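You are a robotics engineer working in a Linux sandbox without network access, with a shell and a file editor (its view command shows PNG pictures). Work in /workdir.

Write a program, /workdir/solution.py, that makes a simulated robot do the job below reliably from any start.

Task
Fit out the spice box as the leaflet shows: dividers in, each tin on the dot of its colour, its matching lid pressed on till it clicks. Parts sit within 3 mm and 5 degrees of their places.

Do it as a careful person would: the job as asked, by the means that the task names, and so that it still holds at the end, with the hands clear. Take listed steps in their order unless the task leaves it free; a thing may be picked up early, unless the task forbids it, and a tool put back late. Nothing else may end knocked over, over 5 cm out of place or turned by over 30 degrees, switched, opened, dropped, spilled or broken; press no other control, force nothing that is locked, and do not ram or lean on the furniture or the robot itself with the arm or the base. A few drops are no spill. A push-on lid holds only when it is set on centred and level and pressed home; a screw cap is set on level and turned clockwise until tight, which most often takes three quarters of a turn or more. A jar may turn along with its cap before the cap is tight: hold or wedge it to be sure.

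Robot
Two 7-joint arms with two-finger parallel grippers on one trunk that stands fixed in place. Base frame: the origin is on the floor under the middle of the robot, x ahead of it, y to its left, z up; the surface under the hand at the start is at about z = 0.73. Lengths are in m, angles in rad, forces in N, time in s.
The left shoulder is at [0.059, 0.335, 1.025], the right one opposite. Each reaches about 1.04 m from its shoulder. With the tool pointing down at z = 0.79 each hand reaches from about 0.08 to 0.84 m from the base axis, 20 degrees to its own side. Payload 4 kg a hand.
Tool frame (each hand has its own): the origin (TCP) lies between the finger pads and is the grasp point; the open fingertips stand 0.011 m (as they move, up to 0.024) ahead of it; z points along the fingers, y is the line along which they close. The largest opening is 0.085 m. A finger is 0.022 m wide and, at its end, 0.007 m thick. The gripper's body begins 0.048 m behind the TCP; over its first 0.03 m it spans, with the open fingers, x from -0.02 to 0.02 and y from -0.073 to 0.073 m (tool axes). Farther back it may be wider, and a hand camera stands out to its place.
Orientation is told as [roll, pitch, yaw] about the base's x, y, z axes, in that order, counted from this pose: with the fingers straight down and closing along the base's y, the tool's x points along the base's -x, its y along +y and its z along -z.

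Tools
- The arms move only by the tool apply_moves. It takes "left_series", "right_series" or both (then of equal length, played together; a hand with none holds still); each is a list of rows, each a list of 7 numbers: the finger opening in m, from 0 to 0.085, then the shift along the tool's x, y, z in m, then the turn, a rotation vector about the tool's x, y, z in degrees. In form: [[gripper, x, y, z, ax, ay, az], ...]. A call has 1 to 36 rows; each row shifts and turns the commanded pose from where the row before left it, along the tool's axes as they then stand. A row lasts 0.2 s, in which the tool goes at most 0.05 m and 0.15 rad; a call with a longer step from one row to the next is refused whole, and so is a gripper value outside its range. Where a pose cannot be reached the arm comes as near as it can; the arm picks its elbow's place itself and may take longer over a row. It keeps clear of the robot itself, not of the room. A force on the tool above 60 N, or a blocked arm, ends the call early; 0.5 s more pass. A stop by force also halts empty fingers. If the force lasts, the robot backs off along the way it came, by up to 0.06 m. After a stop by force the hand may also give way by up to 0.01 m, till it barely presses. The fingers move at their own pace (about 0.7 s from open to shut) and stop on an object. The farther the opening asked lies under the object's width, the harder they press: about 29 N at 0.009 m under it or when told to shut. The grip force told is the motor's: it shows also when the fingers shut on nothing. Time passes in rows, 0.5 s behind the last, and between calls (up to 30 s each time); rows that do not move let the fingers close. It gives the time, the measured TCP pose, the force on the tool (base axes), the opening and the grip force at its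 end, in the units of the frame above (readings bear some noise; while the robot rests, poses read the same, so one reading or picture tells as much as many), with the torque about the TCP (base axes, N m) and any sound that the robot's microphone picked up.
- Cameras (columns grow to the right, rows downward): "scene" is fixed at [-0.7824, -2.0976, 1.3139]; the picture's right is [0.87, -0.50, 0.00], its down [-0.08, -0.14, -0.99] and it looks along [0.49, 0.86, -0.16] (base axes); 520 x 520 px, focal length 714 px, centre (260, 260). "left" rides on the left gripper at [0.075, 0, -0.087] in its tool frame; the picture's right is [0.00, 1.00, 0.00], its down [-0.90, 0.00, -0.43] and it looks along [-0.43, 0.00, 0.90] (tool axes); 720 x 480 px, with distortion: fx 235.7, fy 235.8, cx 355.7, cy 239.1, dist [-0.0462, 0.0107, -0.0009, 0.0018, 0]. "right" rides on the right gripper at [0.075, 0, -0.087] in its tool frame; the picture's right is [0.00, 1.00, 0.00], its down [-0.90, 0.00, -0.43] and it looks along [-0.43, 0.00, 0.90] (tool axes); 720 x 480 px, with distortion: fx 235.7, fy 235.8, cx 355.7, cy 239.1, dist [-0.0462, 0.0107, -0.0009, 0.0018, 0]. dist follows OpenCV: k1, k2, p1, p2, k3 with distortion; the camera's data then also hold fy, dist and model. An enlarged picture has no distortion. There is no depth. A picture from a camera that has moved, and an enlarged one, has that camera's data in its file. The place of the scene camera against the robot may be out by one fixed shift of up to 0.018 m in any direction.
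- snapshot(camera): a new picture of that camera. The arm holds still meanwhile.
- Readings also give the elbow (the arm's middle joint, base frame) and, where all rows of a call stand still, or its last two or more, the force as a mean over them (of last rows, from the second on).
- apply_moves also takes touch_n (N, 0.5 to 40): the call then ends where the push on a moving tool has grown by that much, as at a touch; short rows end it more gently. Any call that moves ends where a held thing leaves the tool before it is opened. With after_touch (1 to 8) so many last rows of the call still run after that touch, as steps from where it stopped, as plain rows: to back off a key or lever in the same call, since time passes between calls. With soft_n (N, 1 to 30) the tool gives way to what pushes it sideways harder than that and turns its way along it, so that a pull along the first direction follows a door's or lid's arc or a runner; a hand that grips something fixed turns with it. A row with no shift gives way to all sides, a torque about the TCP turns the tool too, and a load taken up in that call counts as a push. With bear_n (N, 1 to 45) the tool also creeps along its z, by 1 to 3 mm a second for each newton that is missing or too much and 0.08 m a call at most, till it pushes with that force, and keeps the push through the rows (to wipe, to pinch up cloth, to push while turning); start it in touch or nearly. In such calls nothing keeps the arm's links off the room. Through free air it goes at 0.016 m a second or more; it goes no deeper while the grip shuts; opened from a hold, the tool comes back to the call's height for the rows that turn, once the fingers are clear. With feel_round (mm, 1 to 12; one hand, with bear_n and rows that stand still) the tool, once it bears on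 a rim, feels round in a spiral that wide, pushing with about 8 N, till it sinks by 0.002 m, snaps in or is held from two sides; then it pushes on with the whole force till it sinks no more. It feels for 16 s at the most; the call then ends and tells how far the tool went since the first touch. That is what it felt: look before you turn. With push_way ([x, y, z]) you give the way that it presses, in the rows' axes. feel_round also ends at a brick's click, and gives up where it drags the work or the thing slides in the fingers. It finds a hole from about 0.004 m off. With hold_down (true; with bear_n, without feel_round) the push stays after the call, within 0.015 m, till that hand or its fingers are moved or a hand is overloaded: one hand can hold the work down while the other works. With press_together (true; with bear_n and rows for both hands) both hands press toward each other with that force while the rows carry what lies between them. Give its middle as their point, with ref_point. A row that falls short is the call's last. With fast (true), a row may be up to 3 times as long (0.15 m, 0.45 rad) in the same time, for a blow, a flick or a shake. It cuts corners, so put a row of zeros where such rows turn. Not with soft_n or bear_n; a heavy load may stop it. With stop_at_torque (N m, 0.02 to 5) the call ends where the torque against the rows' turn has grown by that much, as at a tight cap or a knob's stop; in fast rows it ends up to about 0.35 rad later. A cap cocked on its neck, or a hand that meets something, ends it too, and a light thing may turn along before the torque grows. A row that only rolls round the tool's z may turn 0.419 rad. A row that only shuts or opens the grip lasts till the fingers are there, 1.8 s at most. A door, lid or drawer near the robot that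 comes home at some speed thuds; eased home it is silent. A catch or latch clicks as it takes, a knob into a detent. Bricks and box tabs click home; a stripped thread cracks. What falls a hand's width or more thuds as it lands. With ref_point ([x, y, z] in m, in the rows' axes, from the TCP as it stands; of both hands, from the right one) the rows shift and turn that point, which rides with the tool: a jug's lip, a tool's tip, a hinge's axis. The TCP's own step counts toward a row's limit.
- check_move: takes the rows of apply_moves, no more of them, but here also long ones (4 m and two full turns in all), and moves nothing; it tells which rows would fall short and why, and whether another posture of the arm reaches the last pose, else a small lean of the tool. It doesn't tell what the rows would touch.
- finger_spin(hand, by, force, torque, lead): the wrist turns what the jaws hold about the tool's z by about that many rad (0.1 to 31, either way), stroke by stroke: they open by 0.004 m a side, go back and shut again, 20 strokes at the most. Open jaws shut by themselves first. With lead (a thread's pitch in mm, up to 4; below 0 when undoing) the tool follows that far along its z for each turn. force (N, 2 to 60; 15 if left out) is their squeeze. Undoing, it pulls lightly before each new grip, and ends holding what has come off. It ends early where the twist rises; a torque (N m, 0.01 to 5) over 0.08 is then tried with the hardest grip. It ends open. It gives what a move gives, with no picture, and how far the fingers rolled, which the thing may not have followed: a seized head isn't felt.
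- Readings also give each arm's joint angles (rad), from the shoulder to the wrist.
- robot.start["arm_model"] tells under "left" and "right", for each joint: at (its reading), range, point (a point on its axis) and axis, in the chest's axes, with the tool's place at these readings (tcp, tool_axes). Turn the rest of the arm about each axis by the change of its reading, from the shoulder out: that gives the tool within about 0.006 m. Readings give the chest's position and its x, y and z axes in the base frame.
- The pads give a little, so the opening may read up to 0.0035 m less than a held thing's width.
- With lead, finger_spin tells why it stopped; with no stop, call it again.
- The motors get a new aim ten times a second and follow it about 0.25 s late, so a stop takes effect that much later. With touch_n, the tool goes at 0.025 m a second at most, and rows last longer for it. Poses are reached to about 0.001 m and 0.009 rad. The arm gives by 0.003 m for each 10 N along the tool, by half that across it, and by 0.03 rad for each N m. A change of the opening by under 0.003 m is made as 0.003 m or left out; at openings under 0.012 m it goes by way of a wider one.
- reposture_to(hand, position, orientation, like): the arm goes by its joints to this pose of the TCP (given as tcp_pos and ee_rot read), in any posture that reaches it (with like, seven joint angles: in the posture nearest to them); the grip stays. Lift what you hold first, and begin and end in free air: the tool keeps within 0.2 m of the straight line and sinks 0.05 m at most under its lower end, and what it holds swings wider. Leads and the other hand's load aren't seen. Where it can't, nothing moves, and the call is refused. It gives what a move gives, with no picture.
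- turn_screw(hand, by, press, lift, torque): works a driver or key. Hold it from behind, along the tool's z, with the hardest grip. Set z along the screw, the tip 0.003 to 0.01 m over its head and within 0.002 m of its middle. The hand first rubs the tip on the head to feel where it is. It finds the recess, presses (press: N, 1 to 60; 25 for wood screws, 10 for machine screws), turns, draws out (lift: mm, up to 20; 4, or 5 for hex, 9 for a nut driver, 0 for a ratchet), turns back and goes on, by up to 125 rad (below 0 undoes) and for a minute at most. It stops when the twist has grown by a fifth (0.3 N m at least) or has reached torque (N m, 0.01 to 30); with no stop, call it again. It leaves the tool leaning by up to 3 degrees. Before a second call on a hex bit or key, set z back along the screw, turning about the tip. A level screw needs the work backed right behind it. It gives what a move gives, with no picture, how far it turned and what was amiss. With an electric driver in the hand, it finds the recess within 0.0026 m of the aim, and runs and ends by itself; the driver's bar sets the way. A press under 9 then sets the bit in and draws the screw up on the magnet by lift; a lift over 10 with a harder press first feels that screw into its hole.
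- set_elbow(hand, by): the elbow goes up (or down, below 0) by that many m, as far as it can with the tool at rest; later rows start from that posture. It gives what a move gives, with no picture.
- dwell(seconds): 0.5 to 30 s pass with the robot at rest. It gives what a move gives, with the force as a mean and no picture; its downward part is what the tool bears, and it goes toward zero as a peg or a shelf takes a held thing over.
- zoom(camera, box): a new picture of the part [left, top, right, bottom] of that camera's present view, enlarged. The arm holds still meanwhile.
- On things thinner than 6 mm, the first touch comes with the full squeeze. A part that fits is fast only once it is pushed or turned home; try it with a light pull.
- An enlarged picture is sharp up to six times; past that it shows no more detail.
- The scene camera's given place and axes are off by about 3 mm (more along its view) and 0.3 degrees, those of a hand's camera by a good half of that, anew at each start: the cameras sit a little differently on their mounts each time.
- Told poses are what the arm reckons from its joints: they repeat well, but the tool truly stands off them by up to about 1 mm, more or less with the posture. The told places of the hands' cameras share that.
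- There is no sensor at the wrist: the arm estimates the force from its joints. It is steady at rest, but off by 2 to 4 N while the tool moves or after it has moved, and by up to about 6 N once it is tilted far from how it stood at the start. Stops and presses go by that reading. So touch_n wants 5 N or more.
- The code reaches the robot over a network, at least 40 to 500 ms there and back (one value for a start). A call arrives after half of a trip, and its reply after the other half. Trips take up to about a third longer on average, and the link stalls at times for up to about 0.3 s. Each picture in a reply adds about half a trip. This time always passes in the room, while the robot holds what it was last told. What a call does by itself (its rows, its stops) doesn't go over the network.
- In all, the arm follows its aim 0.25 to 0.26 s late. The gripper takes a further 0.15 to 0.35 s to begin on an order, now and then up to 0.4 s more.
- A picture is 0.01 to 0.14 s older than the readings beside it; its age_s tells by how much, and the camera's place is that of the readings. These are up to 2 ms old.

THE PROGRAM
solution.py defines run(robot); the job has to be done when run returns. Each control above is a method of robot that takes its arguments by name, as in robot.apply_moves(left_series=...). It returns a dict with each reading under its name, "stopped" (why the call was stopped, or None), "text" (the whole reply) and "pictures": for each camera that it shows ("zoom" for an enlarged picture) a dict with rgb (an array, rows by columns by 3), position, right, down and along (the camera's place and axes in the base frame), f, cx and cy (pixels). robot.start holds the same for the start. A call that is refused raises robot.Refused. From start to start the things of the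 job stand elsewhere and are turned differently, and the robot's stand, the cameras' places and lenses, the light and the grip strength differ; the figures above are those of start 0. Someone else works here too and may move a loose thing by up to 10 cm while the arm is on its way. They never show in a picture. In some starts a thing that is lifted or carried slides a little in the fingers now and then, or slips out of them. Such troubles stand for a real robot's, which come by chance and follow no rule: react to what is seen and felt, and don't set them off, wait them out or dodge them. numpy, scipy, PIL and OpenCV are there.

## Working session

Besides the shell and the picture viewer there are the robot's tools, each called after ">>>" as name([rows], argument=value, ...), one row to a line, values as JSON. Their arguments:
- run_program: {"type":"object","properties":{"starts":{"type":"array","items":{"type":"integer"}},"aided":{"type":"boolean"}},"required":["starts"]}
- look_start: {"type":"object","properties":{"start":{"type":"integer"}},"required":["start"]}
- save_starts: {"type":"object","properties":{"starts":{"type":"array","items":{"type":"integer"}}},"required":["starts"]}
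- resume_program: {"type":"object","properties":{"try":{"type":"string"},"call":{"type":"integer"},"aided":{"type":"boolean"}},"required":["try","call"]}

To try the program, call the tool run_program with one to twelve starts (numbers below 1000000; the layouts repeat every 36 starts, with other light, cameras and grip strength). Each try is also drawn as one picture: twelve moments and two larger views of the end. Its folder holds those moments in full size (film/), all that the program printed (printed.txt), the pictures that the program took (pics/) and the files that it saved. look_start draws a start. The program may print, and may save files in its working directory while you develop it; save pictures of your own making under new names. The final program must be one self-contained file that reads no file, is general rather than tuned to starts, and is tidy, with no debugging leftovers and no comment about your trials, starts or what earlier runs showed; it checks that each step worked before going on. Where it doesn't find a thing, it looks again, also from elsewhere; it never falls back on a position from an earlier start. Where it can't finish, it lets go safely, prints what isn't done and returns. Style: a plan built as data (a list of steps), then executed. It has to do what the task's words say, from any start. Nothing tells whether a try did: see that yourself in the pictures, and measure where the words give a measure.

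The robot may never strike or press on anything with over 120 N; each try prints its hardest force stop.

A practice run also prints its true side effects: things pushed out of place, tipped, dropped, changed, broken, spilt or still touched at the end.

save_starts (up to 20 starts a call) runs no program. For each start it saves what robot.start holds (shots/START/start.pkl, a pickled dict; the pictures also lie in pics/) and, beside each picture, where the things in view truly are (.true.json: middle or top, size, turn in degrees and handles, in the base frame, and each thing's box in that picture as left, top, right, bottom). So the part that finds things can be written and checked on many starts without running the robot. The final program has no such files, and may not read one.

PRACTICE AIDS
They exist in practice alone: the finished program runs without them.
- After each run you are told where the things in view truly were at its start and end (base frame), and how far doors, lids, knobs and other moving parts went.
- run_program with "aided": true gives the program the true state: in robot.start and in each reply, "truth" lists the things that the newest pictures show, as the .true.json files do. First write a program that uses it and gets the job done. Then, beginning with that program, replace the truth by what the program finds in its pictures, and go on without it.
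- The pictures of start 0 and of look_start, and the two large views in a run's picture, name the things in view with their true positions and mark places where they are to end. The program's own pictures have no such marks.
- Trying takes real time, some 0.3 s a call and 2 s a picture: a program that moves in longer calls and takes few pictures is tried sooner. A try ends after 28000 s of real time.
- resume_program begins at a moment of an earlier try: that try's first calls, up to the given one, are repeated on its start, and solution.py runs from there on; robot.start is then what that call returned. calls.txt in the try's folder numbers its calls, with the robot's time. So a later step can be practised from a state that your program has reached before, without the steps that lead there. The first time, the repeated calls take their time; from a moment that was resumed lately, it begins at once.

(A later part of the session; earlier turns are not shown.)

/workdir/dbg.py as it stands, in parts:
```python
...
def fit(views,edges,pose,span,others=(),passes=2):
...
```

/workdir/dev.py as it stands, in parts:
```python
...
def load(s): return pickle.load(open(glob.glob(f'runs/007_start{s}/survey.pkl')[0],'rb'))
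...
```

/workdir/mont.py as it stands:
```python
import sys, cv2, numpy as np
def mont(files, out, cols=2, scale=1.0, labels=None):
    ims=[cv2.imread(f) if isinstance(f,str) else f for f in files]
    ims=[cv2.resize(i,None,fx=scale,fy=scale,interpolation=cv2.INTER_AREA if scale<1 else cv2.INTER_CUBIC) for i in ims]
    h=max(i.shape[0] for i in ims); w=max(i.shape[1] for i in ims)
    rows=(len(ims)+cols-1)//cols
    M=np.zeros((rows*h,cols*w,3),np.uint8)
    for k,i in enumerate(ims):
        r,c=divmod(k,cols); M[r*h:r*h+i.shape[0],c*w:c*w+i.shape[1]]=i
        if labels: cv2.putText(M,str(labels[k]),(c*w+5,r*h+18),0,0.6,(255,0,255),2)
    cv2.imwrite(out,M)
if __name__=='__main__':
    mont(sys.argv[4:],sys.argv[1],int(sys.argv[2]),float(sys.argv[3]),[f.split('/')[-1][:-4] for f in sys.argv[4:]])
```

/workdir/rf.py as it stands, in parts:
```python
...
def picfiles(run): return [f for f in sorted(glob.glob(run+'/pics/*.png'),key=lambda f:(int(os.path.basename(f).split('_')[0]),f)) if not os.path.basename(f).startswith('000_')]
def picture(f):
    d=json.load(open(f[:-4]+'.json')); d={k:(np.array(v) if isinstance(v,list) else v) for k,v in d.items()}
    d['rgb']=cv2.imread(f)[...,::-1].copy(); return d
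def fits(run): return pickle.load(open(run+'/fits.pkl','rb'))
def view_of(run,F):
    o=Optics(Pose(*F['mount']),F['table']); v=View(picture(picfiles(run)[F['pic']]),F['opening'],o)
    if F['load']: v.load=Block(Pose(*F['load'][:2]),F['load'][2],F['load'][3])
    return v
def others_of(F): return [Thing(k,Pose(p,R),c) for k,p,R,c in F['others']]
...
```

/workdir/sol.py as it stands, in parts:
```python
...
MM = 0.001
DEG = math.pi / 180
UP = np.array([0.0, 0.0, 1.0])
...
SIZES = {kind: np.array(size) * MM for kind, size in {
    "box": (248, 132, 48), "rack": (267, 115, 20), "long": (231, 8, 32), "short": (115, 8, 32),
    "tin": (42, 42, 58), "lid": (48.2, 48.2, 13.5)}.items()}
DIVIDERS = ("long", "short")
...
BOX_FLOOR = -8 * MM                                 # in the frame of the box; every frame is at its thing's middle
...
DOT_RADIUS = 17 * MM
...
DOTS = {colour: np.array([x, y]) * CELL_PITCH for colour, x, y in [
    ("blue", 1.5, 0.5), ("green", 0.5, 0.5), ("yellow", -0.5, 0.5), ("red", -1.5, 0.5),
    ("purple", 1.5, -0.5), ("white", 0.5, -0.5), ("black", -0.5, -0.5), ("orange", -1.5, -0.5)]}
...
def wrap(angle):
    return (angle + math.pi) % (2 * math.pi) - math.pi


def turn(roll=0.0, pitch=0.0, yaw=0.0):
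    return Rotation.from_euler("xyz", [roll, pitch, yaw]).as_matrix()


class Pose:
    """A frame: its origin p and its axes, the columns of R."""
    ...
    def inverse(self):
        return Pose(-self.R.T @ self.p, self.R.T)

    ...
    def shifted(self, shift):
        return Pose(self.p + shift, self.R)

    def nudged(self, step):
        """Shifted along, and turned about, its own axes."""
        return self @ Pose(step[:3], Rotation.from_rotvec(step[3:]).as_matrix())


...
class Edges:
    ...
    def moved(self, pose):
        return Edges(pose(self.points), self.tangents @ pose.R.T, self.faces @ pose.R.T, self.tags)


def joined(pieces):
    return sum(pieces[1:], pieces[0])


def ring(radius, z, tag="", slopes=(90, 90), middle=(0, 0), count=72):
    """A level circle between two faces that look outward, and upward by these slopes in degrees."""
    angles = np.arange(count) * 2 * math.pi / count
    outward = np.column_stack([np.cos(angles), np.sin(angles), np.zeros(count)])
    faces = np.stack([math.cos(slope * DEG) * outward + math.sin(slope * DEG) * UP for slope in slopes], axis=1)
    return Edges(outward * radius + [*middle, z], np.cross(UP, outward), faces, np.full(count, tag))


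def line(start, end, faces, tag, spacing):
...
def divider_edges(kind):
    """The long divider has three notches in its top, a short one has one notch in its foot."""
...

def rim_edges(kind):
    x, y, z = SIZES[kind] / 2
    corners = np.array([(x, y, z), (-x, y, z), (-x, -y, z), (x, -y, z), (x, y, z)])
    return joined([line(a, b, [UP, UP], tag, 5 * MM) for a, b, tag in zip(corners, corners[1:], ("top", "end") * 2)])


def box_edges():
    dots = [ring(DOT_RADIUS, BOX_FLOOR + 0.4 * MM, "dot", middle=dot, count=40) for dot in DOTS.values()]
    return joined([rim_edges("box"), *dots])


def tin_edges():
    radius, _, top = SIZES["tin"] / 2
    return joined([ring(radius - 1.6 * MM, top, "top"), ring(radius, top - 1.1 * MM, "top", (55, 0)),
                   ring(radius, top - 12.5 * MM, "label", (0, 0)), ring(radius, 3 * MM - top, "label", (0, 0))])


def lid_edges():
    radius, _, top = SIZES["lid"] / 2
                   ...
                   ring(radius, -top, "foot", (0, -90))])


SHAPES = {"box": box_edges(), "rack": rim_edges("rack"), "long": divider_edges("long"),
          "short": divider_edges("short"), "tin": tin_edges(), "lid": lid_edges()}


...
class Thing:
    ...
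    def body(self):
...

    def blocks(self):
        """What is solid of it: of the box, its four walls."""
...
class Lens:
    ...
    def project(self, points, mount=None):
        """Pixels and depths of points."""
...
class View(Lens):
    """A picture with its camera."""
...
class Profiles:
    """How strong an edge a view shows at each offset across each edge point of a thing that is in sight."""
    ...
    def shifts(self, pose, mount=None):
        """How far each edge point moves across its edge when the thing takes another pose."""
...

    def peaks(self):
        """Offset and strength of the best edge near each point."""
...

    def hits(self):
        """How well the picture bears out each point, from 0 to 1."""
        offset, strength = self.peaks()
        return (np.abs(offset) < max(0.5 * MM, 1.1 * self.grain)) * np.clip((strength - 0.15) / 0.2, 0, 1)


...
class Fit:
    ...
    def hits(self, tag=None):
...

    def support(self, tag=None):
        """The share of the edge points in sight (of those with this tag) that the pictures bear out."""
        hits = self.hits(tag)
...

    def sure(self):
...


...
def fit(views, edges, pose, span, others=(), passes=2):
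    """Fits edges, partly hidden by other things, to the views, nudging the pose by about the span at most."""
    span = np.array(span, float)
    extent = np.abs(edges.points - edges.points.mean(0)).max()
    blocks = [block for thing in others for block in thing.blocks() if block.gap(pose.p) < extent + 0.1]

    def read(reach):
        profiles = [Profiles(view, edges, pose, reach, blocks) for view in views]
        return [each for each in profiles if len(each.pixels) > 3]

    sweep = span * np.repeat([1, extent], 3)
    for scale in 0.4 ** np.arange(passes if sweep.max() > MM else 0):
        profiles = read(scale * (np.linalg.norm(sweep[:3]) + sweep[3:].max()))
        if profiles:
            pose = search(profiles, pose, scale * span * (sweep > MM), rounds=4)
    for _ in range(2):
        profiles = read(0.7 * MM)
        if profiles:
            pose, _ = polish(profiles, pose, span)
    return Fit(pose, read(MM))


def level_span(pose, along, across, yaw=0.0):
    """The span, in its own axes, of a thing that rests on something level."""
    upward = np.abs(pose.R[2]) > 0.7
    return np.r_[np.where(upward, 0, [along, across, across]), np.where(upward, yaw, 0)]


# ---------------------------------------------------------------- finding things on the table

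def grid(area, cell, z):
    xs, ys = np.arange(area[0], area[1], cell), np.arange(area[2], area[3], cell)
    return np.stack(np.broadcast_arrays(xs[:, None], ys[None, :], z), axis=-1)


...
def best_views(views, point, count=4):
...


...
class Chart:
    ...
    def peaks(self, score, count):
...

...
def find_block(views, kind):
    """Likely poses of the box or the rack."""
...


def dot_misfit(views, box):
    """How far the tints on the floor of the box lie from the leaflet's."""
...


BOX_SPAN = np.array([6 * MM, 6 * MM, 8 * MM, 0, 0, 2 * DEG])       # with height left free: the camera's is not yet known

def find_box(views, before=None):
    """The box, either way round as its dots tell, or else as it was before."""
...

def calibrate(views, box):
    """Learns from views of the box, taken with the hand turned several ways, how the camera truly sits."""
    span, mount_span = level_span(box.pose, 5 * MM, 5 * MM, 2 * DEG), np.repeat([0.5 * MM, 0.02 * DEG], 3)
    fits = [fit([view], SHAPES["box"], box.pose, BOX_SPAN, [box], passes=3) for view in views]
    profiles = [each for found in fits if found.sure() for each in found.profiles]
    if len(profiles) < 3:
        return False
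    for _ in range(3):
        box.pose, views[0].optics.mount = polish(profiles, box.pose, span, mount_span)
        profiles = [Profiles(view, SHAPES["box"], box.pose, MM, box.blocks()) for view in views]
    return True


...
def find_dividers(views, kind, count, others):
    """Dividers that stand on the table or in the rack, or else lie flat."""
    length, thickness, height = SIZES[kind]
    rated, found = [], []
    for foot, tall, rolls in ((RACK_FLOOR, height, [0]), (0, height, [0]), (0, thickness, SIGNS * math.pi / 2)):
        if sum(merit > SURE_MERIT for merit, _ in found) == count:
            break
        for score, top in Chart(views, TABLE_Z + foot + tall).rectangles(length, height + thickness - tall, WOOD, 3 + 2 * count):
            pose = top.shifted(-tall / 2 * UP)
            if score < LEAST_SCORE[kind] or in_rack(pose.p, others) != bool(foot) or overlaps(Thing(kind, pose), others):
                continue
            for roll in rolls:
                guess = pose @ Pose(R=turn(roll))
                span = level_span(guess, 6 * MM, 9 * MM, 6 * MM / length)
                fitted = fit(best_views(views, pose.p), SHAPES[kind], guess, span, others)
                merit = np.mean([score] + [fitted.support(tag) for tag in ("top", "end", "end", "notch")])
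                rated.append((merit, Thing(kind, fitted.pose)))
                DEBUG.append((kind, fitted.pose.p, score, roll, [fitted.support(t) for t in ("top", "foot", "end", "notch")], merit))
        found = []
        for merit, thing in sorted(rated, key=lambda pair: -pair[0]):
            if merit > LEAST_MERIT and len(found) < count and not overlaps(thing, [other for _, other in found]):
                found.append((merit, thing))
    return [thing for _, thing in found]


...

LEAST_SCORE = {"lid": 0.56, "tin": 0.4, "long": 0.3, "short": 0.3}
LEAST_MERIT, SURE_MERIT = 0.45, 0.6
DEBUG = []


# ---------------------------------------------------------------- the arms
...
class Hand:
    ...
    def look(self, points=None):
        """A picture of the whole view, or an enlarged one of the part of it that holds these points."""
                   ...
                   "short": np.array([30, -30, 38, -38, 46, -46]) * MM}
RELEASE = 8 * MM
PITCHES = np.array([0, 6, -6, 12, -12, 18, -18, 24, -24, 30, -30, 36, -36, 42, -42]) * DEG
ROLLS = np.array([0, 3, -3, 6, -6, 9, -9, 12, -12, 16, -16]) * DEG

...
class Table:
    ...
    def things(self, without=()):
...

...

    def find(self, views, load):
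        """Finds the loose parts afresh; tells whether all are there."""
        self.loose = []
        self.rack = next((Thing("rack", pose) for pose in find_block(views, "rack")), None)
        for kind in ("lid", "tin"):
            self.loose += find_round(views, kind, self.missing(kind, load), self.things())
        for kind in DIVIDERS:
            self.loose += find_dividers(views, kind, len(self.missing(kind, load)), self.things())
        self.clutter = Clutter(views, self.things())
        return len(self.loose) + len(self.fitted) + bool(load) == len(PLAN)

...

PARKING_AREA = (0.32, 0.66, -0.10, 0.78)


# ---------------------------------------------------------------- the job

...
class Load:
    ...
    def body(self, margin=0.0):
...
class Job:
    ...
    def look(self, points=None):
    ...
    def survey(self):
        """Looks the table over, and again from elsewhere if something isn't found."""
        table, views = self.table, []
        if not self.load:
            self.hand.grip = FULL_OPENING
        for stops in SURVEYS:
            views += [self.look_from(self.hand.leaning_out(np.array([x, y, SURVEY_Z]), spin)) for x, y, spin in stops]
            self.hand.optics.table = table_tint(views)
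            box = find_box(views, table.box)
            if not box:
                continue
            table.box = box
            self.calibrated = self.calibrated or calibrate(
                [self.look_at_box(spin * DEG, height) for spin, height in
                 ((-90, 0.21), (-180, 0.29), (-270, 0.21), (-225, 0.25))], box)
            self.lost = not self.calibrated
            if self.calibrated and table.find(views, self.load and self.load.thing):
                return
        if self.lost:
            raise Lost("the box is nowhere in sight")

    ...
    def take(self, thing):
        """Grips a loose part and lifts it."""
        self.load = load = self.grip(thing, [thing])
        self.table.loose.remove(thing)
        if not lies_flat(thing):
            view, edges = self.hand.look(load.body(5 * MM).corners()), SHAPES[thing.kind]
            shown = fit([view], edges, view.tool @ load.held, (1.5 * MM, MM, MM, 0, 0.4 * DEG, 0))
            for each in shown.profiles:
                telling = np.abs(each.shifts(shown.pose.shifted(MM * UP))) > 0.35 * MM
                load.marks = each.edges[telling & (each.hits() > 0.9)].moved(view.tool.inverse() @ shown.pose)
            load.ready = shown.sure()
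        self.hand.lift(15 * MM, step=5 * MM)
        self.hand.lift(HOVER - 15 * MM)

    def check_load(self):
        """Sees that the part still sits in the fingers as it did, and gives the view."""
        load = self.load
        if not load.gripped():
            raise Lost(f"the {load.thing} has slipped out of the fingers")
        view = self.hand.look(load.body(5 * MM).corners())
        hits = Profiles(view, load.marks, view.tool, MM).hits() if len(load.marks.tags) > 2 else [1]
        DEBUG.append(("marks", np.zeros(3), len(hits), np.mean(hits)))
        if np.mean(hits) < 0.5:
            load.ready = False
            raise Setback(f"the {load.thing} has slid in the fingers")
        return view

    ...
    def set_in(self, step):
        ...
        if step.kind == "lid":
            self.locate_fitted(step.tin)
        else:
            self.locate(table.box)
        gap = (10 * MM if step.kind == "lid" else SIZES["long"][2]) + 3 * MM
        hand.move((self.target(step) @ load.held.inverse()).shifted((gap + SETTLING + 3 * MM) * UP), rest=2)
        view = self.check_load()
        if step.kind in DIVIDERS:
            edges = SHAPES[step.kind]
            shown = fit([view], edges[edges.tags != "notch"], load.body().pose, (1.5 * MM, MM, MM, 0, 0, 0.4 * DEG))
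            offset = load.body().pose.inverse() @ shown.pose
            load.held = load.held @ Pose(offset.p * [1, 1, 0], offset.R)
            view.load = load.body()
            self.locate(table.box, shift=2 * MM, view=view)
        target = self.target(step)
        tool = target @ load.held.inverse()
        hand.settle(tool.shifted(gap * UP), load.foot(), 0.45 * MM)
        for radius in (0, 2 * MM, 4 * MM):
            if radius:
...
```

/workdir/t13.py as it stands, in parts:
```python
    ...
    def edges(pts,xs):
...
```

View /workdir/view/a.png

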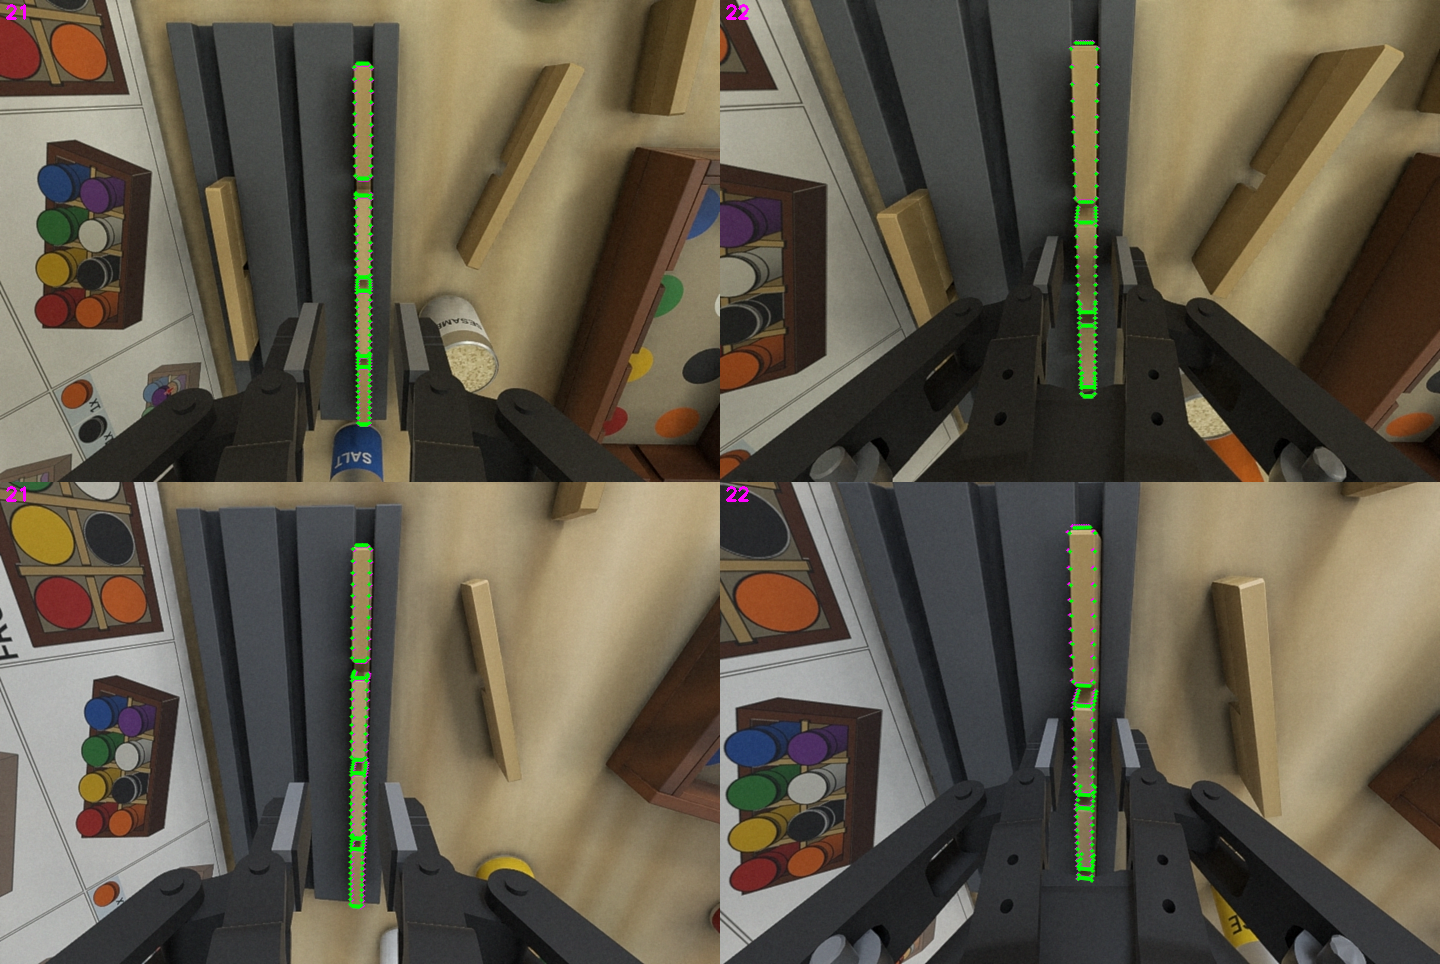

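```bash
cd /workdir && cat > t16.py <<'E'
import sys
from rf import *
for run in sys.argv[1:]:
    FF=[f for f in fits(run) if f['kind'] in DIVIDERS][:3]
    for F in FF:
        v=view_of(run,F); P=Pose(*F['out']); bl=[b for t in others_of(F) for b in t.blocks()]
        e=SHAPES[F['kind']]; e=e[np.abs(e.tangents[:,1])>.9]
        pr=Profiles(v,e,P,1.5*MM,bl); off,st=pr.peaks()
        rate=pr.shifts(P.nudged([MM,0,0,0,0,0]))/MM
        out=[]
        for key in sorted({(round(p[0]*1000,1),round(p[2]*1000)) for p in pr.edges.points}):
            m=(np.abs(pr.edges.points[:,0]*1000-key[0])<.1)&(np.abs(pr.edges.points[:,2]*1000-key[1])<.6)
            out.append(f'{key[0]:.0f}:{np.median(off[m]/rate[m])*1000:+.2f}({np.median(st[m]):.1f})')
        print(run[-7:],F['pic'],F['who'],'eye',(P.inverse()(v.eye)*1000).round(),' '.join(out))
E
python3 t16.py runs/019_start{0,2,3,5,7,11}
python3 - <<'E'
import cv2,sys
sys.path.insert(0,'/workdir')
from rf import *
ims=[]
for s in (3,7,0):
    run=f'runs/019_start{s}'; F=[f for f in fits(run) if f['pic']==22][0]; v=view_of(run,F); P=Pose(*F['out'])
    for x in (115.5,58,-58,-115.5):
        u=v.project(P([x*MM,0,16*MM]))[0]
        if not (25<u[1]<260): continue
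        im=v.data['rgb'][int(u[1])-20:int(u[1])+20,int(u[0])-20:int(u[0])+20,::-1]; im=cv2.resize(im,None,fx=6,fy=6,interpolation=cv2.INTER_CUBIC)
        for q in Profiles(v,SHAPES['long'],P,MM).pixels:
            w=(q-[int(u[0])-20,int(u[1])-20]+.5)*6-.5; cv2.circle(im,(int(w[0]),int(w[1])),1,(0,255,0),-1)
        ims.append(im)
cv2.imwrite('view/a.png',np.hstack(ims))
E
```

```text
_start0 21 locate eye [103.  -0. 210.] -116:+0.17(0.4) -62:+1.19(0.0) -54:+0.02(0.9) -4:+1.07(0.0) 4:+0.23(0.9) 54:+0.95(0.0) 62:+0.03(0.8) 116:-0.16(0.9)
_start0 22 locate eye [105.  -1. 110.] -62:+2.25(0.0) -54:-0.61(0.9) -4:+1.89(0.0) 4:-0.10(0.9) 54:+0.79(0.6) 62:+0.42(0.9) 116:-0.01(0.9)
_start0 23 take eye [104.  -0. 111.] -62:-1.56(0.9) -54:+0.06(0.9) -4:+1.87(0.0) 4:-0.24(0.9) 54:+0.67(0.6) 62:+0.14(0.8) 116:-0.04(0.9)
_start2 21 locate eye [102.   0. 207.] -116:+1.14(0.5) -62:-1.27(0.8) -54:+0.50(0.9) -4:+1.07(0.0) 4:+0.40(0.9) 54:+0.95(0.0) 62:-0.04(0.8) 116:-0.53(0.9)
_start2 22 locate eye [103.  -0. 107.] -62:-0.80(0.8) -54:+1.01(0.9) -4:-1.20(0.9) 4:+0.78(0.9) 54:-0.85(0.5) 62:+0.77(0.9) 116:-0.03(0.9)
_start2 23 take eye [102.   0. 109.] -62:-1.53(0.8) -54:+0.17(0.9) -4:+1.30(0.0) 4:-0.17(0.9) 54:-0.77(0.4) 62:+0.03(0.8) 116:-0.02(0.9)
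_start3 21 locate eye [-104.    2.  215.] -116:+0.34(0.9) -62:-0.59(0.8) -54:+0.97(0.7) -4:-0.45(0.9) 4:+0.65(0.7) 54:-0.39(0.9) 62:+0.04(0.7) 116:+0.06(0.9)
_start3 22 locate eye [-104.    3.  113.] -116:+0.72(0.9) -62:-0.15(0.8) -54:-0.04(0.5) -4:-0.02(0.9) 4:+0.30(0.6) 54:+0.28(0.8) 62:+2.10(0.0)
_start3 38 locate eye [-104.    2.  214.] -116:+0.24(0.9) -62:-0.48(0.8) -54:+0.88(0.6) -4:-0.63(0.9) 4:+0.86(0.6) 54:-0.64(0.9) 62:+0.11(0.7) 116:+0.15(0.9)
_start5 21 locate eye [106.  -0. 216.] -116:+0.94(0.4) -62:-1.39(0.8) -54:+0.37(0.9) -4:-1.29(0.9) 4:+0.33(0.9) 54:+0.95(0.0) 62:-0.21(0.8) 116:-0.03(0.9)
_start5 22 locate eye [105.   1. 115.] -54:-0.21(0.9) -4:-1.84(0.9) 4:-0.07(0.9) 54:+0.68(0.6) 62:+0.47(0.8) 116:-0.03(0.9)
_start5 23 take eye [105.   1. 115.] -62:-0.87(0.3) -54:+0.06(0.9) -4:-1.72(0.9) 4:-0.19(0.9) 54:+0.61(0.6) 62:+0.06(0.8) 116:-0.03(0.9)
_start7 21 locate eye [-104.   13.  211.] -116:+0.51(0.9) -62:+0.25(0.8) -54:-0.02(0.8) -4:-0.05(0.9) 4:-0.32(0.8) 54:+0.06(0.9) 62:-1.39(0.8) 116:-0.12(0.4)
_start7 22 locate eye [-105.   12.  112.] -116:+0.59(0.9) -62:-0.18(0.8) -54:-0.65(0.8) -4:+0.01(0.9) 4:-1.37(0.8) 54:+0.56(0.9) 62:+0.08(0.7)
_start7 38 locate eye [-103.   12.  212.] -116:+0.51(0.9) -62:+0.02(0.8) -54:+0.13(0.8) -4:-0.07(0.9) 4:-0.66(0.8) 54:+0.08(0.9) 62:-1.07(0.8) 116:-0.42(0.5)
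start11 21 locate eye [-103.   -1.  210.] -116:+0.29(0.9) -62:-0.40(0.8) -54:+0.45(0.7) -4:-0.13(0.9) 4:-0.76(0.6) 54:+0.10(0.9) 62:+0.23(0.7) 116:+0.40(0.5)
start11 22 locate eye [-104.   -2.  111.] -116:+0.27(0.9) -62:-0.52(0.8) -54:-0.28(0.5) -4:-0.22(0.8) 4:-0.86(0.6) 54:+0.17(0.8) 62:+0.08(0.6)
start11 23 take eye [-103.   -1.  112.] -116:+0.02(0.9) -62:-0.41(0.8) -54:+0.26(0.6) -4:+0.14(0.8) 4:+1.82(0.0) 54:+0.01(0.9) 62:+1.91(0.7)
```

View /workdir/view/a.png

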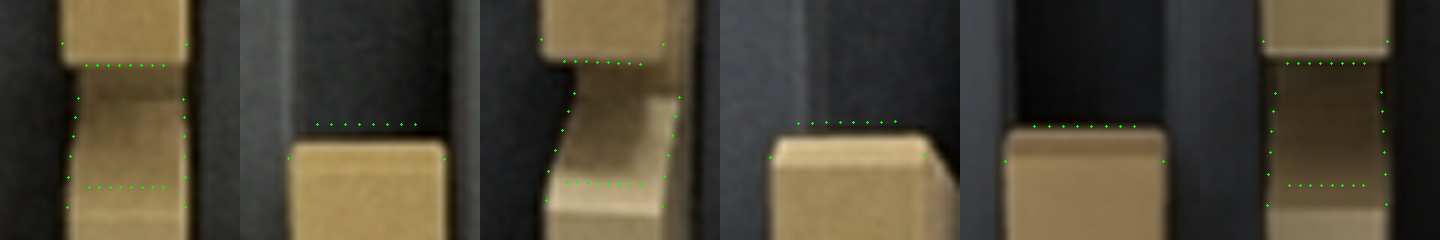

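```bash
cd /workdir && python3 - <<'E'
import re
def sub(f,a,b):
    s=open(f).read(); assert s.count(a)==1,(f,a,s.count(a)); open(f,'w').write(s.replace(a,b))
sub('src/p1_geometry.py','''SHAPES = {"box": box_edges(), "rack": rim_edges("rack"), "long": divider_edges("long"),
          "short": divider_edges("short"), "tin": tin_edges(), "lid": lid_edges()}
''','''DETAILS = {"box": box_edges(), "long": divider_edges("long"), "short": divider_edges("short"),
           "tin": tin_edges(), "lid": lid_edges()}
SHAPES = {kind: edges[edges.tags != "notch"] for kind, edges in DETAILS.items()}    # notches are too blunt to measure by
''')
sub('src/p1_geometry.py','''def rim_edges(kind):
    x, y, z = SIZES[kind] / 2
    corners = np.array([(x, y, z), (-x, y, z), (-x, -y, z), (x, -y, z), (x, y, z)])
    return joined([line(a, b, [UP, UP], tag, 5 * MM) for a, b, tag in zip(corners, corners[1:], ("top", "end") * 2)])


def box_edges():
    dots = [ring(DOT_RADIUS, BOX_FLOOR + 0.4 * MM, "dot", middle=dot, count=40) for dot in DOTS.values()]
    return joined([rim_edges("box"), *dots])
''','''def box_edges():
    x, y, z = SIZES["box"] / 2
    corners = np.array([(x, y, z), (-x, y, z), (-x, -y, z), (x, -y, z), (x, y, z)])
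    rim = [line(a, b, [UP, UP], tag, 5 * MM) for a, b, tag in zip(corners, corners[1:], ("top", "end") * 2)]
    return joined(rim + [ring(DOT_RADIUS, BOX_FLOOR + 0.4 * MM, "dot", middle=dot, count=40) for dot in DOTS.values()])
''')
sub('src/p2_vision.py','max(0.5 * MM, 1.1 * self.grain))','max(0.9 * MM, 1.1 * self.grain))')
sub('src/p2_vision.py','return Fit(pose, read(MM))','return Fit(pose, read(1.4 * MM))')
sub('src/p3_scene.py','fitted = fit(best_views(views, pose.p), SHAPES[kind], guess, span, others)','fitted = fit(best_views(views, pose.p), DETAILS[kind], guess, span, others)')
s=open('src/p3_scene.py').read()
i=s.index('BOX_SPAN ='); j=s.index('def calibrate')
s=s[:i]+s[j:]
s=s.replace('''# ---------------------------------------------------------------- finding things on the table
''','''# ---------------------------------------------------------------- finding things on the table

BOX_SPAN = np.array([6 * MM, 6 * MM, 8 * MM, 0, 0, 2 * DEG])       # with height left free: the camera's is not yet known
LEAST_SCORE = {"lid": 0.56, "tin": 0.4, "long": 0.3, "short": 0.3}
LEAST_MERIT, SURE_MERIT = 0.45, 0.6
''').replace('''

LEAST_SCORE = {"lid": 0.56, "tin": 0.4, "long": 0.3, "short": 0.3}
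LEAST_MERIT, SURE_MERIT = 0.45, 0.6
DEBUG = []''','''

DEBUG = []''').replace('''0.6

def grid''','''0.6


def grid''')
open('src/p3_scene.py','w').write(s)
sub('src/p5_plan.py','''    def find(self, views, load):''','''    def find_box(self, views):
        """Finds the box, either way round as its dots tell, or else as it was before; tells whether it is there."""
        before = self.box
        for pose in find_block(views, "box"):
            near = best_views(views, pose.p)
            either_way = [Thing("box", pose @ Pose(R=turn(yaw=yaw))) for yaw in (0, math.pi)]
            self.box = min(either_way, key=lambda box: (abs(wrap(box.pose.yaw - before.pose.yaw)) if self.fitted
                                                        else dot_misfit(near, box)))
            if any(fit([view], SHAPES["box"], self.box.pose, BOX_SPAN, self.things(self.loose), passes=3).sure()
                   for view in near):
                return True
        self.box = before
        return False

    def find(self, views, load):''')
sub('src/p5_plan.py','''

PARKING_AREA = (0.32, 0.66, -0.10, 0.78)
''','')
sub('src/p5_plan.py','RELEASE = 8 * MM\n','RELEASE = 8 * MM\nPARKING_AREA = (0.32, 0.66, -0.10, 0.78)\n')
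sub('src/p6_job.py','''            box = find_box(views, table.box)
            if not box:
                continue
            table.box = box
''','''            if not table.find_box(views):
                continue
''')
sub('src/p6_job.py','(-225, 0.25))], box)','(-225, 0.25))], table.box)')
sub('src/p6_job.py','''            view, edges = self.hand.look(load.body(5 * MM).corners()), SHAPES[thing.kind]
            shown = fit([view], edges, view.tool @ load.held, (1.5 * MM, MM, MM, 0, 0.4 * DEG, 0))
            for each in shown.profiles:
                telling = np.abs(each.shifts(shown.pose.shifted(MM * UP))) > 0.35 * MM
                load.marks = each.edges[telling & (each.hits() > 0.9)].moved(view.tool.inverse() @ shown.pose)
            load.ready = shown.sure()
''','''            view = self.hand.look(load.body(5 * MM).corners())
            shown = fit([view], SHAPES[thing.kind], view.tool @ load.held, (1.5 * MM, MM, MM, 0, 0.4 * DEG, 0))
            load.marks = height_marks(view, DETAILS[thing.kind], shown.pose).moved(view.tool.inverse())
            load.ready = shown.sure()
''')
sub('src/p6_job.py','''        hits = Profiles(view, load.marks, view.tool, MM).hits() if len(load.marks.tags) > 2 else [1]
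        DEBUG.append(("marks", np.zeros(3), len(hits), np.mean(hits)))
        if np.mean(hits) < 0.5:''','''        hits = Profiles(view, load.marks, view.tool, MM).hits(0.4 * MM) if len(load.marks.tags) > 2 else [1]
        DEBUG.append(("marks", np.zeros(3), len(hits), np.mean(hits)))
        if np.mean(hits) < 0.5:''')
sub('src/p6_job.py','''            edges = SHAPES[step.kind]
            shown = fit([view], edges[edges.tags != "notch"], load.body().pose, (1.5 * MM, MM, MM, 0, 0, 0.4 * DEG))
''','''            shown = fit([view], SHAPES[step.kind], load.body().pose, (1.5 * MM, MM, MM, 0, 0, 0.4 * DEG))
''')
sub('src/p2_vision.py','''    def hits(self):
        """How well the picture bears out each point, from 0 to 1."""
        offset, strength = self.peaks()
        return (np.abs(offset) < max(0.9 * MM, 1.1 * self.grain)) * np.clip((strength - 0.15) / 0.2, 0, 1)
''','''    def hits(self, leeway=0.9 * MM):
        """How well the picture bears out each point, from 0 to 1."""
        offset, strength = self.peaks()
        return (np.abs(offset) < max(leeway, 1.1 * self.grain)) * np.clip((strength - 0.15) / 0.2, 0, 1)
''')
sub('src/p2_vision.py','''def level_span(''','''def height_marks(view, edges, pose):
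    """The clear edges of a thing that would move in the picture if it sank, each put just where the view shows it."""
    profiles = Profiles(view, edges, pose, 1.4 * MM)
    offsets, strengths = profiles.peaks()
    rates = profiles.shifts(pose.shifted(MM * UP)) / MM
    telling = (np.abs(rates) > 0.35) & (strengths > 0.5)
    marks = profiles.edges[telling].moved(pose)
    marks.points[:, 2] += offsets[telling] / rates[telling]
    return marks


def level_span(''')
E
grep -n '"rack"' src/*.py | cut -c1-160; ./build.sh dbg.py; cat > t17.py <<'E'
import sys
from rf import *
import sol
for run in sys.argv[1:]:
    FF=fits(run); out=[]
    for F in FF:
        if F['who'] not in('locate','take'): continue
        v=view_of(run,F); r=fit([v],SHAPES[F['kind']],Pose(*F['pose']),F['span'],others_of(F),passes=3)
        e=Pose(*F['pose']).inverse()@r.pose
        out.append(f"{F['pic']}{F['kind'][0]} {e.p[0]*1000:+.1f} {r.support():.2f}/{r.support('top'):.2f}/{r.support('end'):.2f}")
        if F['who']=='take' and F['pic']+2<len(picfiles(run)):
            m=height_marks(v,DETAILS[F['kind']],r.pose).moved(v.tool.inverse())
            v2=View(picture(picfiles(run)[F['pic']+2]),v.opening,v.optics)
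            out.append(f'marks {len(m.tags)} self {Profiles(v,m,v.tool,MM).hits(.4*MM).mean():.2f} later {Profiles(v2,m,v2.tool,MM).hits(.4*MM).mean():.2f} sunk1 {Profiles(v2,m,v2.tool.shifted(-MM*UP),MM).hits(.4*MM).mean():.2f} sunk2 {Profiles(v2,m,v2.tool.shifted(-2*MM*UP),MM).hits(.4*MM).mean():.2f}')
    print(run[-7:],' | '.join(out[:2]+out[-3:]))
E
python3 t17.py runs/019_start{0,2,3,5,7,11,18}
```

```text
src/p1_geometry.py:28:    "box": (248, 132, 48), "rack": (267, 115, 20), "long": (231, 8, 32), "short": (115, 8, 32),
src/p1_geometry.py:54:TINTS = {"box": (-0.60, 0.22, -0.11), "rack": (-0.75, -0.35, -0.06), "long": WOOD, "short": WOOD}
src/p3_scene.py:132:               for other in others if other.kind != "rack" for one, two in ((thing, other), (other, thing)))
src/p3_scene.py:157:    return any(thing.kind == "rack" and thing.body.gap([*point[:2], thing.pose.p[2]]) < -8 * MM for thing in others)
src/p5_plan.py:110:        self.rack = next((Thing("rack", pose) for pose in find_block(views, "rack")), None)
_start0 21l -0.2 0.99/0.99/0.99 | 22l +0.0 0.99/0.98/1.00 | 23l -0.1 1.00/1.00/1.00 | marks 28 self 1.00 later 0.96 sunk1 0.11 sunk2 0.00 | 24b -0.1 1.00/1.00/1.00
_start2 21l -0.1 0.90/0.98/0.50 | 22l -0.6 1.00/1.00/1.00 | 23l -0.1 1.00/1.00/1.00 | marks 37 self 1.00 later 1.00 sunk1 0.22 sunk2 0.22 | 24b +0.0 1.00/1.00/1.00
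_start3 21l -0.1 0.99/0.99/1.00 | 22l +0.9 1.00/1.00/1.00 | 159l +0.5 1.00/1.00/1.00 | marks 21 self 1.00 later 1.00 sunk1 0.15 sunk2 0.00 | 160b +0.0 1.00/1.00/1.00
_start5 21l +0.1 0.99/0.99/0.99 | 22l -0.3 1.00/1.00/1.00 | 23l -0.4 1.00/1.00/1.00 | marks 13 self 1.00 later 0.77 sunk1 0.15 sunk2 0.08 | 24b +0.4 1.00/0.99/1.00
_start7 21l +0.1 0.88/0.86/0.99 | 22l +0.9 0.79/0.77/1.00 | 108l +0.4 1.00/1.00/1.00 | marks 30 self 1.00 later 0.83 sunk1 0.03 sunk2 0.17 | 109b -0.1 1.00/1.00/1.00
start11 21l -0.7 1.00/1.00/1.00 | 22l +0.6 1.00/1.00/1.00 | 23l +0.3 1.00/1.00/1.00 | marks 37 self 1.00 later 1.00 sunk1 0.11 sunk2 0.03 | 24b -0.4 1.00/1.00/1.00
start18 21l +0.5 0.83/0.95/0.59 | 22l -0.9 0.95/0.89/0.97 | 25l -0.1 1.00/1.00/1.00 | marks 36 self 1.00 later 0.89 sunk1 0.39 sunk2 0.03 | 26b +0.1 1.00/1.00/1.00
```

>>> run_program(starts=[3,11], aided=true)

```text
start 3: the program ran to its end; ended at 1082 s after 615 calls; force stops 0; side effects: sb cross2 is still touched; picture: runs/020_start3/film.png
truly, at the start (base frame, m): spice box middle [0.455, 0.351, 0.754], turned -91.0 degrees; long divider middle [0.681, 0.3, 0.754], turned -90.0 degrees; short divider middle [0.596, 0.239, 0.746], turned -109.0 degrees; short divider middle [0.527, 0.149, 0.746], turned 95.0 degrees; short divider middle [0.761, 0.3, 0.754], turned -90.0 degrees; red tin middle [0.64, 0.739, 0.759], turned 72.0 degrees; yellow tin middle [0.728, 0.652, 0.759], turned -135.0 degrees; green tin middle [0.406, 0.52, 0.759], turned -73.0 degrees; blue tin middle [0.687, 0.476, 0.759], turned 10.0 degrees; orange tin middle [0.567, 0.476, 0.759], turned -157.0 degrees; black tin middle [0.491, 0.613, 0.759], turned -82.0 degrees; white tin middle [0.62, 0.349, 0.759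], turned 2.0 degrees; purple tin middle [0.388, 0.707, 0.759], turned -173.0 degrees; red lid middle [0.562, -0.065, 0.737], turned -60.0 degrees; yellow lid middle [0.616, 0.044, 0.737], turned -22.0 degrees; green lid middle [0.583, 0.13, 0.737], turned -116.0 degrees
truly, at the end (base frame, m): spice box middle [0.455, 0.351, 0.754], turned -91.0 degrees; long divider middle [0.455, 0.351, 0.762], turned -91.0 degrees; short divider middle [0.596, 0.239, 0.746], turned -109.0 degrees; short divider middle [0.527, 0.149, 0.746], turned 95.0 degrees; short divider middle [0.426, 0.497, 0.997], turned -150.0 degrees; red tin middle [0.64, 0.739, 0.759], turned 72.0 degrees; yellow tin middle [0.728, 0.652, 0.759], turned -135.0 degrees; green tin middle [0.406, 0.52, 0.759], turned -73.0 degrees; blue tin middle [0.687, 0.476, 0.759], turned 10.0 degrees; orange tin middle [0.567, 0.476, 0.759], turned -157.0 degrees; black tin middle [0.491, 0.613, 0.759], turned -82.0 degrees; white tin middle [0.62, 0.349, 0.759], turned 2.0 degrees; purple tin middle [0.388, 0.707, 0.759], turned -173.0 degrees; red lid middle [0.562, -0.065, 0.737], turned -60.0 degrees; yellow lid middle [0.616, 0.044, 0.737], turned -22.0 degrees; green lid middle [0.583, 0.13, 0.737], turned -116.0 degrees
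long divider: stopped in row 2 (left hand): the held thing left the tool; the commanded pose is now the measured one
long divider: the long divider is nowhere in sight
long divider: the long divider is not where it was
long divider: the long divider is nowhere in sight
long divider: the long divider is nowhere in sight
long divider: the long divider does not go into its place
long divider: the long divider does not go into its place
long divider: the long divider does not go into its place
long divider: the long divider does not go into its place
long divider: the long divider does not go into its place
Not done: long divider, short divider, short divider, short divider, blue tin, green tin, yellow tin, red tin, purple tin, white tin, black tin, orange tin, blue lid, green lid, yellow lid, red lid, purple lid, white lid, black lid, orange lid

start 11: the program ran to its end; ended at 278 s after 204 calls; force stops 0; side effects: none; picture: runs/020_start11/film.png
truly, at the start (base frame, m): spice box middle [0.561, 0.3, 0.754], turned -90.0 degrees; long divider middle [0.681, 0.3, 0.754], turned -90.0 degrees; short divider middle [0.721, 0.374, 0.754], turned -90.0 degrees; short divider middle [0.704, 0.136, 0.734], turned 179.0 degrees; short divider middle [0.761, 0.3, 0.754], turned -90.0 degrees; red tin middle [0.581, 0.571, 0.759], turned 61.0 degrees; yellow tin middle [0.306, 0.592, 0.759], turned -73.0 degrees; green tin middle [0.744, 0.576, 0.759], turned 155.0 degrees; blue tin middle [0.459, 0.521, 0.759], turned 88.0 degrees; orange tin middle [0.594, 0.486, 0.759], turned 145.0 degrees; black tin middle [0.405, 0.657, 0.759], turned 127.0 degrees; white tin middle [0.697, 0.506, 0.759], turned -172.0 degrees; purple tin middle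 [0.658, 0.668, 0.759], turned -167.0 degrees; red lid middle [0.434, -0.119, 0.737], turned 100.0 degrees; yellow lid middle [0.714, 0.095, 0.737], turned -163.0 degrees; green lid middle [0.494, 0.028, 0.737], turned 116.0 degrees
truly, at the end (base frame, m): spice box middle [0.561, 0.3, 0.754], turned -90.0 degrees; short divider middle [0.704, 0.136, 0.734], turned 179.0 degrees; short divider middle [0.56, 0.3, 0.762], turned 0.0 degrees; green tin middle [0.744, 0.576, 0.759], turned 155.0 degrees; white tin middle [0.697, 0.506, 0.759], turned -172.0 degrees; purple tin middle [0.658, 0.668, 0.759], turned -167.0 degrees; red lid middle [0.434, -0.119, 0.737], turned 100.0 degrees; yellow lid middle [0.714, 0.095, 0.737], turned -163.0 degrees; green lid middle [0.494, 0.028, 0.737], turned 116.0 degrees; black lid middle [0.628, 0.018, 0.737], turned -132.0 degrees; white lid middle [0.664, -0.066, 0.737], turned 163.0 degrees; noodle bowl middle [0.531, -0.305, 0.744], turned -90.0 degrees; noodle press base middle [0.568, -0.52, 0.818], turned -90.0 degrees
short divider: the fingers met something on their way down to the short divider
short divider: the fingers met something on their way down to the short divider
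short divider: the fingers met something on their way down to the short divider
short divider: the fingers met something on their way down to the short divider
short divider: the fingers met something on their way down to the short divider
short divider: the fingers met something on their way down to the short divider
short divider: the fingers met something on their way down to the short divider
short divider: the fingers met something on their way down to the short divider
short divider: the fingers met something on their way down to the short divider
short divider: the fingers met something on their way down to the short divider
Not done: short divider, blue tin, green tin, yellow tin, red tin, purple tin, white tin, black tin, orange tin, blue lid, green lid, yellow lid, red lid, purple lid, white lid, black lid, orange lid
```

```bash
cd /workdir && grep -v -E "cand|calibrate|genexpr" runs/020_start3/log.txt | cut -c1-210 | sed -n 2,50p; echo; grep -v -E "cand|calibrate|genexpr" runs/020_start11/log.txt | cut -c1-210 | grep -A12 "== short" | tail -14
```

```text
[42 62s] found True 20 box [454.86 349.94 754.  ] rpy[  0.    0.  -91.3] mount [ 3.04  0.9  -4.05] rpy[-0.05 -0.05 -0.03] table [4.94 0.39 0.1 ]
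[42 62s]     blul(439,89) grel(583,129) yell(616,43) purl(728,102) oral(705,-22) redl(561,-66) blal(334,-0) whil(516,28) blut(687,475) orat(568,475) redt(641,738) blat(491,612) gret(406,518) yelt(729,650) whit(
[42 62s] == long divider
[43 62s]    choice left 16 cost 12.3 at [680.8  269.9  777.47] ang [89.9  0.   0. ] open 24
[45 80s]    fit locate long pic21 d=[-0.14 -0.09  0.  ] r=[0. 0. 0.] sup=0.99 top=0.99 end=1.00 n=100
[46 81s]    settle n=1 err=0.56 dz=7.4
[47 84s]    lower to 777 left=-0.2 went=62.6 drift=[0.8 0. ] F=[ 0.7 -0.8  1. ] w=24.5/24.0
[48 84s]    fit locate long pic22 d=[ 0.05 -0.24  0.  ] r=[ 0.    0.   -0.03] sup=0.98 top=0.98 end=1.00 n=72
[49 86s]    grip -4 -> 8.1
[50 86s]       TRUE held long divider off(tool) [-1.19  0.03  0.  ] tilt 0/0.1 yaw -90.0/90.1
[50 86s]    fit take long pic23 d=[0.17 0.09 2.04] r=[ 0.    0.34 -0.  ] sup=1.00 top=1.00 end=1.00 n=34
[53 89s]    choice left 2 cost 1.5 at [454.2  320.91 786.27] ang [88.7 -0.  -0. ] open 16
[55 92s]       TRUE held long divider off(tool) [-0.69 -0.11 -0.82] tilt 0/0.2 yaw -91.0/89.0
[55 92s]    fit locate box pic24 d=[-0.08  0.2   0.  ] r=[ 0.    0.   -0.01] sup=1.00 top=1.00 end=1.00 n=268
[57 94s]       TRUE held long divider off(tool) [-0.4   0.22 -0.15] tilt 0/0.2 yaw -91.0/88.6
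[57 94s]    marks 14 1.00 pic 25
[57 94s]    fit set_in long pic25 d=[-0.02  0.23 -0.19] r=[-0.   -0.    0.09] sup=0.94 top=0.93 end=1.00 n=35
[57 94s]    fit locate box pic25 d=[-0.13 -0.13  0.  ] r=[0. 0. 0.] sup=1.00 top=1.00 end=1.00 n=225
[63 101s]    settle n=6 err=0.13 dz=2.7
[64 104s]    lower to 782 left=17.8 went=23.9 drift=[0.5 0. ] F=[ 0.3 -0.1  0.7] w=8.1/0.0
[64 104s]    wiggle 0.002
[68 109s]    NEWS apply_moves ['stopped in row 2 (left hand): the held thing left the tool; the commanded pose is now the measured one']
[68 109s] SETBACK Setback stopped in row 2 (left hand): the held thing left the tool; the commanded pose is now the measured one
[73 115s] survey from pic 26
[103 155s] found False 19 box [454. 350. 754.] rpy[  0.     0.   -91.28] mount [ 3.04  0.9  -4.05] rpy[-0.05 -0.05 -0.03] table [4.96 0.4  0.1 ]
[103 155s]     blul(439,89) grel(583,129) yell(616,43) purl(728,102) redl(561,-66) oral(706,-22) blal(334,-0) whil(516,28) orat(568,475) blut(687,475) redt(641,738) blat(491,612) gret(406,518) yelt(729,650) whi
[133 222s] found False 18 box [454. 350. 754.] rpy[  0.     0.   -91.28] mount [ 3.04  0.9  -4.05] rpy[-0.05 -0.05 -0.03] table [4.96 0.4  0.1 ]
[133 222s]     blul(440,89) purl(728,102) grel(583,129) redl(561,-66) yell(616,43) oral(706,-22) whil(516,28) blal(334,-0) blut(687,475) orat(567,475) blat(491,612) gret(406,519) purt(389,707) yelt(729,651) whi
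[133 222s] == long divider
[133 222s] SETBACK Lost the long divider is nowhere in sight
[136 255s] survey from pic 56
[166 292s] found False 19 box [454. 350. 754.] rpy[  0.     0.   -91.28] mount [ 3.04  0.9  -4.05] rpy[-0.05 -0.05 -0.03] table [4.96 0.4  0.1 ]
[166 292s]     blul(439,89) grel(583,129) yell(615,43) purl(727,102) redl(561,-66) blal(334,-0) whil(516,28) oral(706,-22) blut(687,475) orat(568,475) redt(641,738) blat(491,612) gret(406,518) yelt(730,650) whi
[196 357s] found False 18 box [454. 350. 754.] rpy[  0.     0.   -91.28] mount [ 3.04  0.9  -4.05] rpy[-0.05 -0.05 -0.03] table [4.95 0.4  0.1 ]
[196 357s]     blul(440,89) grel(583,129) purl(728,102) yell(616,43) redl(561,-66) oral(706,-22) whil(516,28) blal(334,-0) blut(687,474) orat(567,475) blat(491,612) gret(406,519) purt(389,707) yelt(729,651) whi
[196 357s] == long divider
[197 357s]    choice left 16 cost 38.1 at [759.84 385.91 777.45] ang [-89.69   3.     0.  ] open 24
[199 392s]    fit locate long pic86 d=[ 0.36 -0.31  0.  ] r=[ 0.    0.   -0.37] sup=0.77 top=0.83 end=0.50 n=100
[200 394s]    settle n=1 err=0.52 dz=4.5
[201 397s]    lower to 777 left=-1.1 went=60.6 drift=[-0.7  0.4] F=[-1.   1.2  0.8] w=24.5/24.0
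[202 397s]    fit locate long pic87 d=[-0.85  0.13  0.  ] r=[0.   0.   0.41] sup=0.69 top=0.78 end=0.00 n=70
[202 397s] SETBACK Lost the long divider is not where it was
[205 401s] survey from pic 88
[235 438s] found False 19 box [454. 350. 754.] rpy[  0.     0.   -91.28] mount [ 3.04  0.9  -4.05] rpy[-0.05 -0.05 -0.03] table [4.96 0.4  0.1 ]
[235 438s]     blul(439,89) grel(583,129) yell(616,43) purl(728,101) redl(561,-66) oral(705,-22) blal(334,-0) whil(516,28) orat(568,475) blut(687,475) redt(641,738) blat(491,612) gret(406,518) yelt(730,650) whi
[265 504s] found False 18 box [454. 350. 754.] rpy[  0.     0.   -91.28] mount [ 3.04  0.9  -4.05] rpy[-0.05 -0.05 -0.03] table [4.95 0.4  0.1 ]
[265 504s]     blul(440,89) purl(728,102) grel(583,129) redl(561,-66) yell(616,43) oral(706,-22) whil(517,28) blal(334,-0) blut(687,475) orat(567,475) blat(491,612) gret(406,519) purt(390,707) whit(620,348) yel
[265 504s] == long divider
[265 504s] SETBACK Lost the long divider is nowhere in sight

[185 251s] SETBACK Setback the fingers met something on their way down to the short divider
[188 256s] == short divider
[189 256s]    choice left 4 cost 27.4 at [673.26 135.47 755.37] ang [178.69   0.     0.  ] open 39
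[191 258s]    fit locate short pic47 d=[0.02 0.   0.15] r=[0.   0.04 0.  ] sup=1.00 top=1.00 end=1.00 n=66
[192 259s]    settle n=1 err=0.79 dz=5.7
[193 262s]    lower to 755 left=9.3 went=51.4 drift=[ 0.6 -0.8] F=[ 0.1 -0.1  2. ] w=38.9/39.0
[193 262s] SETBACK Setback the fingers met something on their way down to the short divider
[196 266s] == short divider
[197 266s]    choice left 5 cost 27.4 at [673.28 135.3  755.37] ang [178.72   0.     0.  ] open 39
[199 267s]    fit locate short pic48 d=[ 0.13  0.   -0.27] r=[-0.   -0.03 -0.  ] sup=1.00 top=1.00 end=0.99 n=67
[201 270s]    settle n=2 err=0.98 dz=5.6
[202 273s]    lower to 755 left=8.9 went=51.7 drift=[ 0.5 -1.1] F=[ 0.2 -0.1  2.6] w=38.9/39.0
[202 273s] SETBACK Setback the fingers met something on their way down to the short divider
[204 278s] end; real 127 pics 49
```

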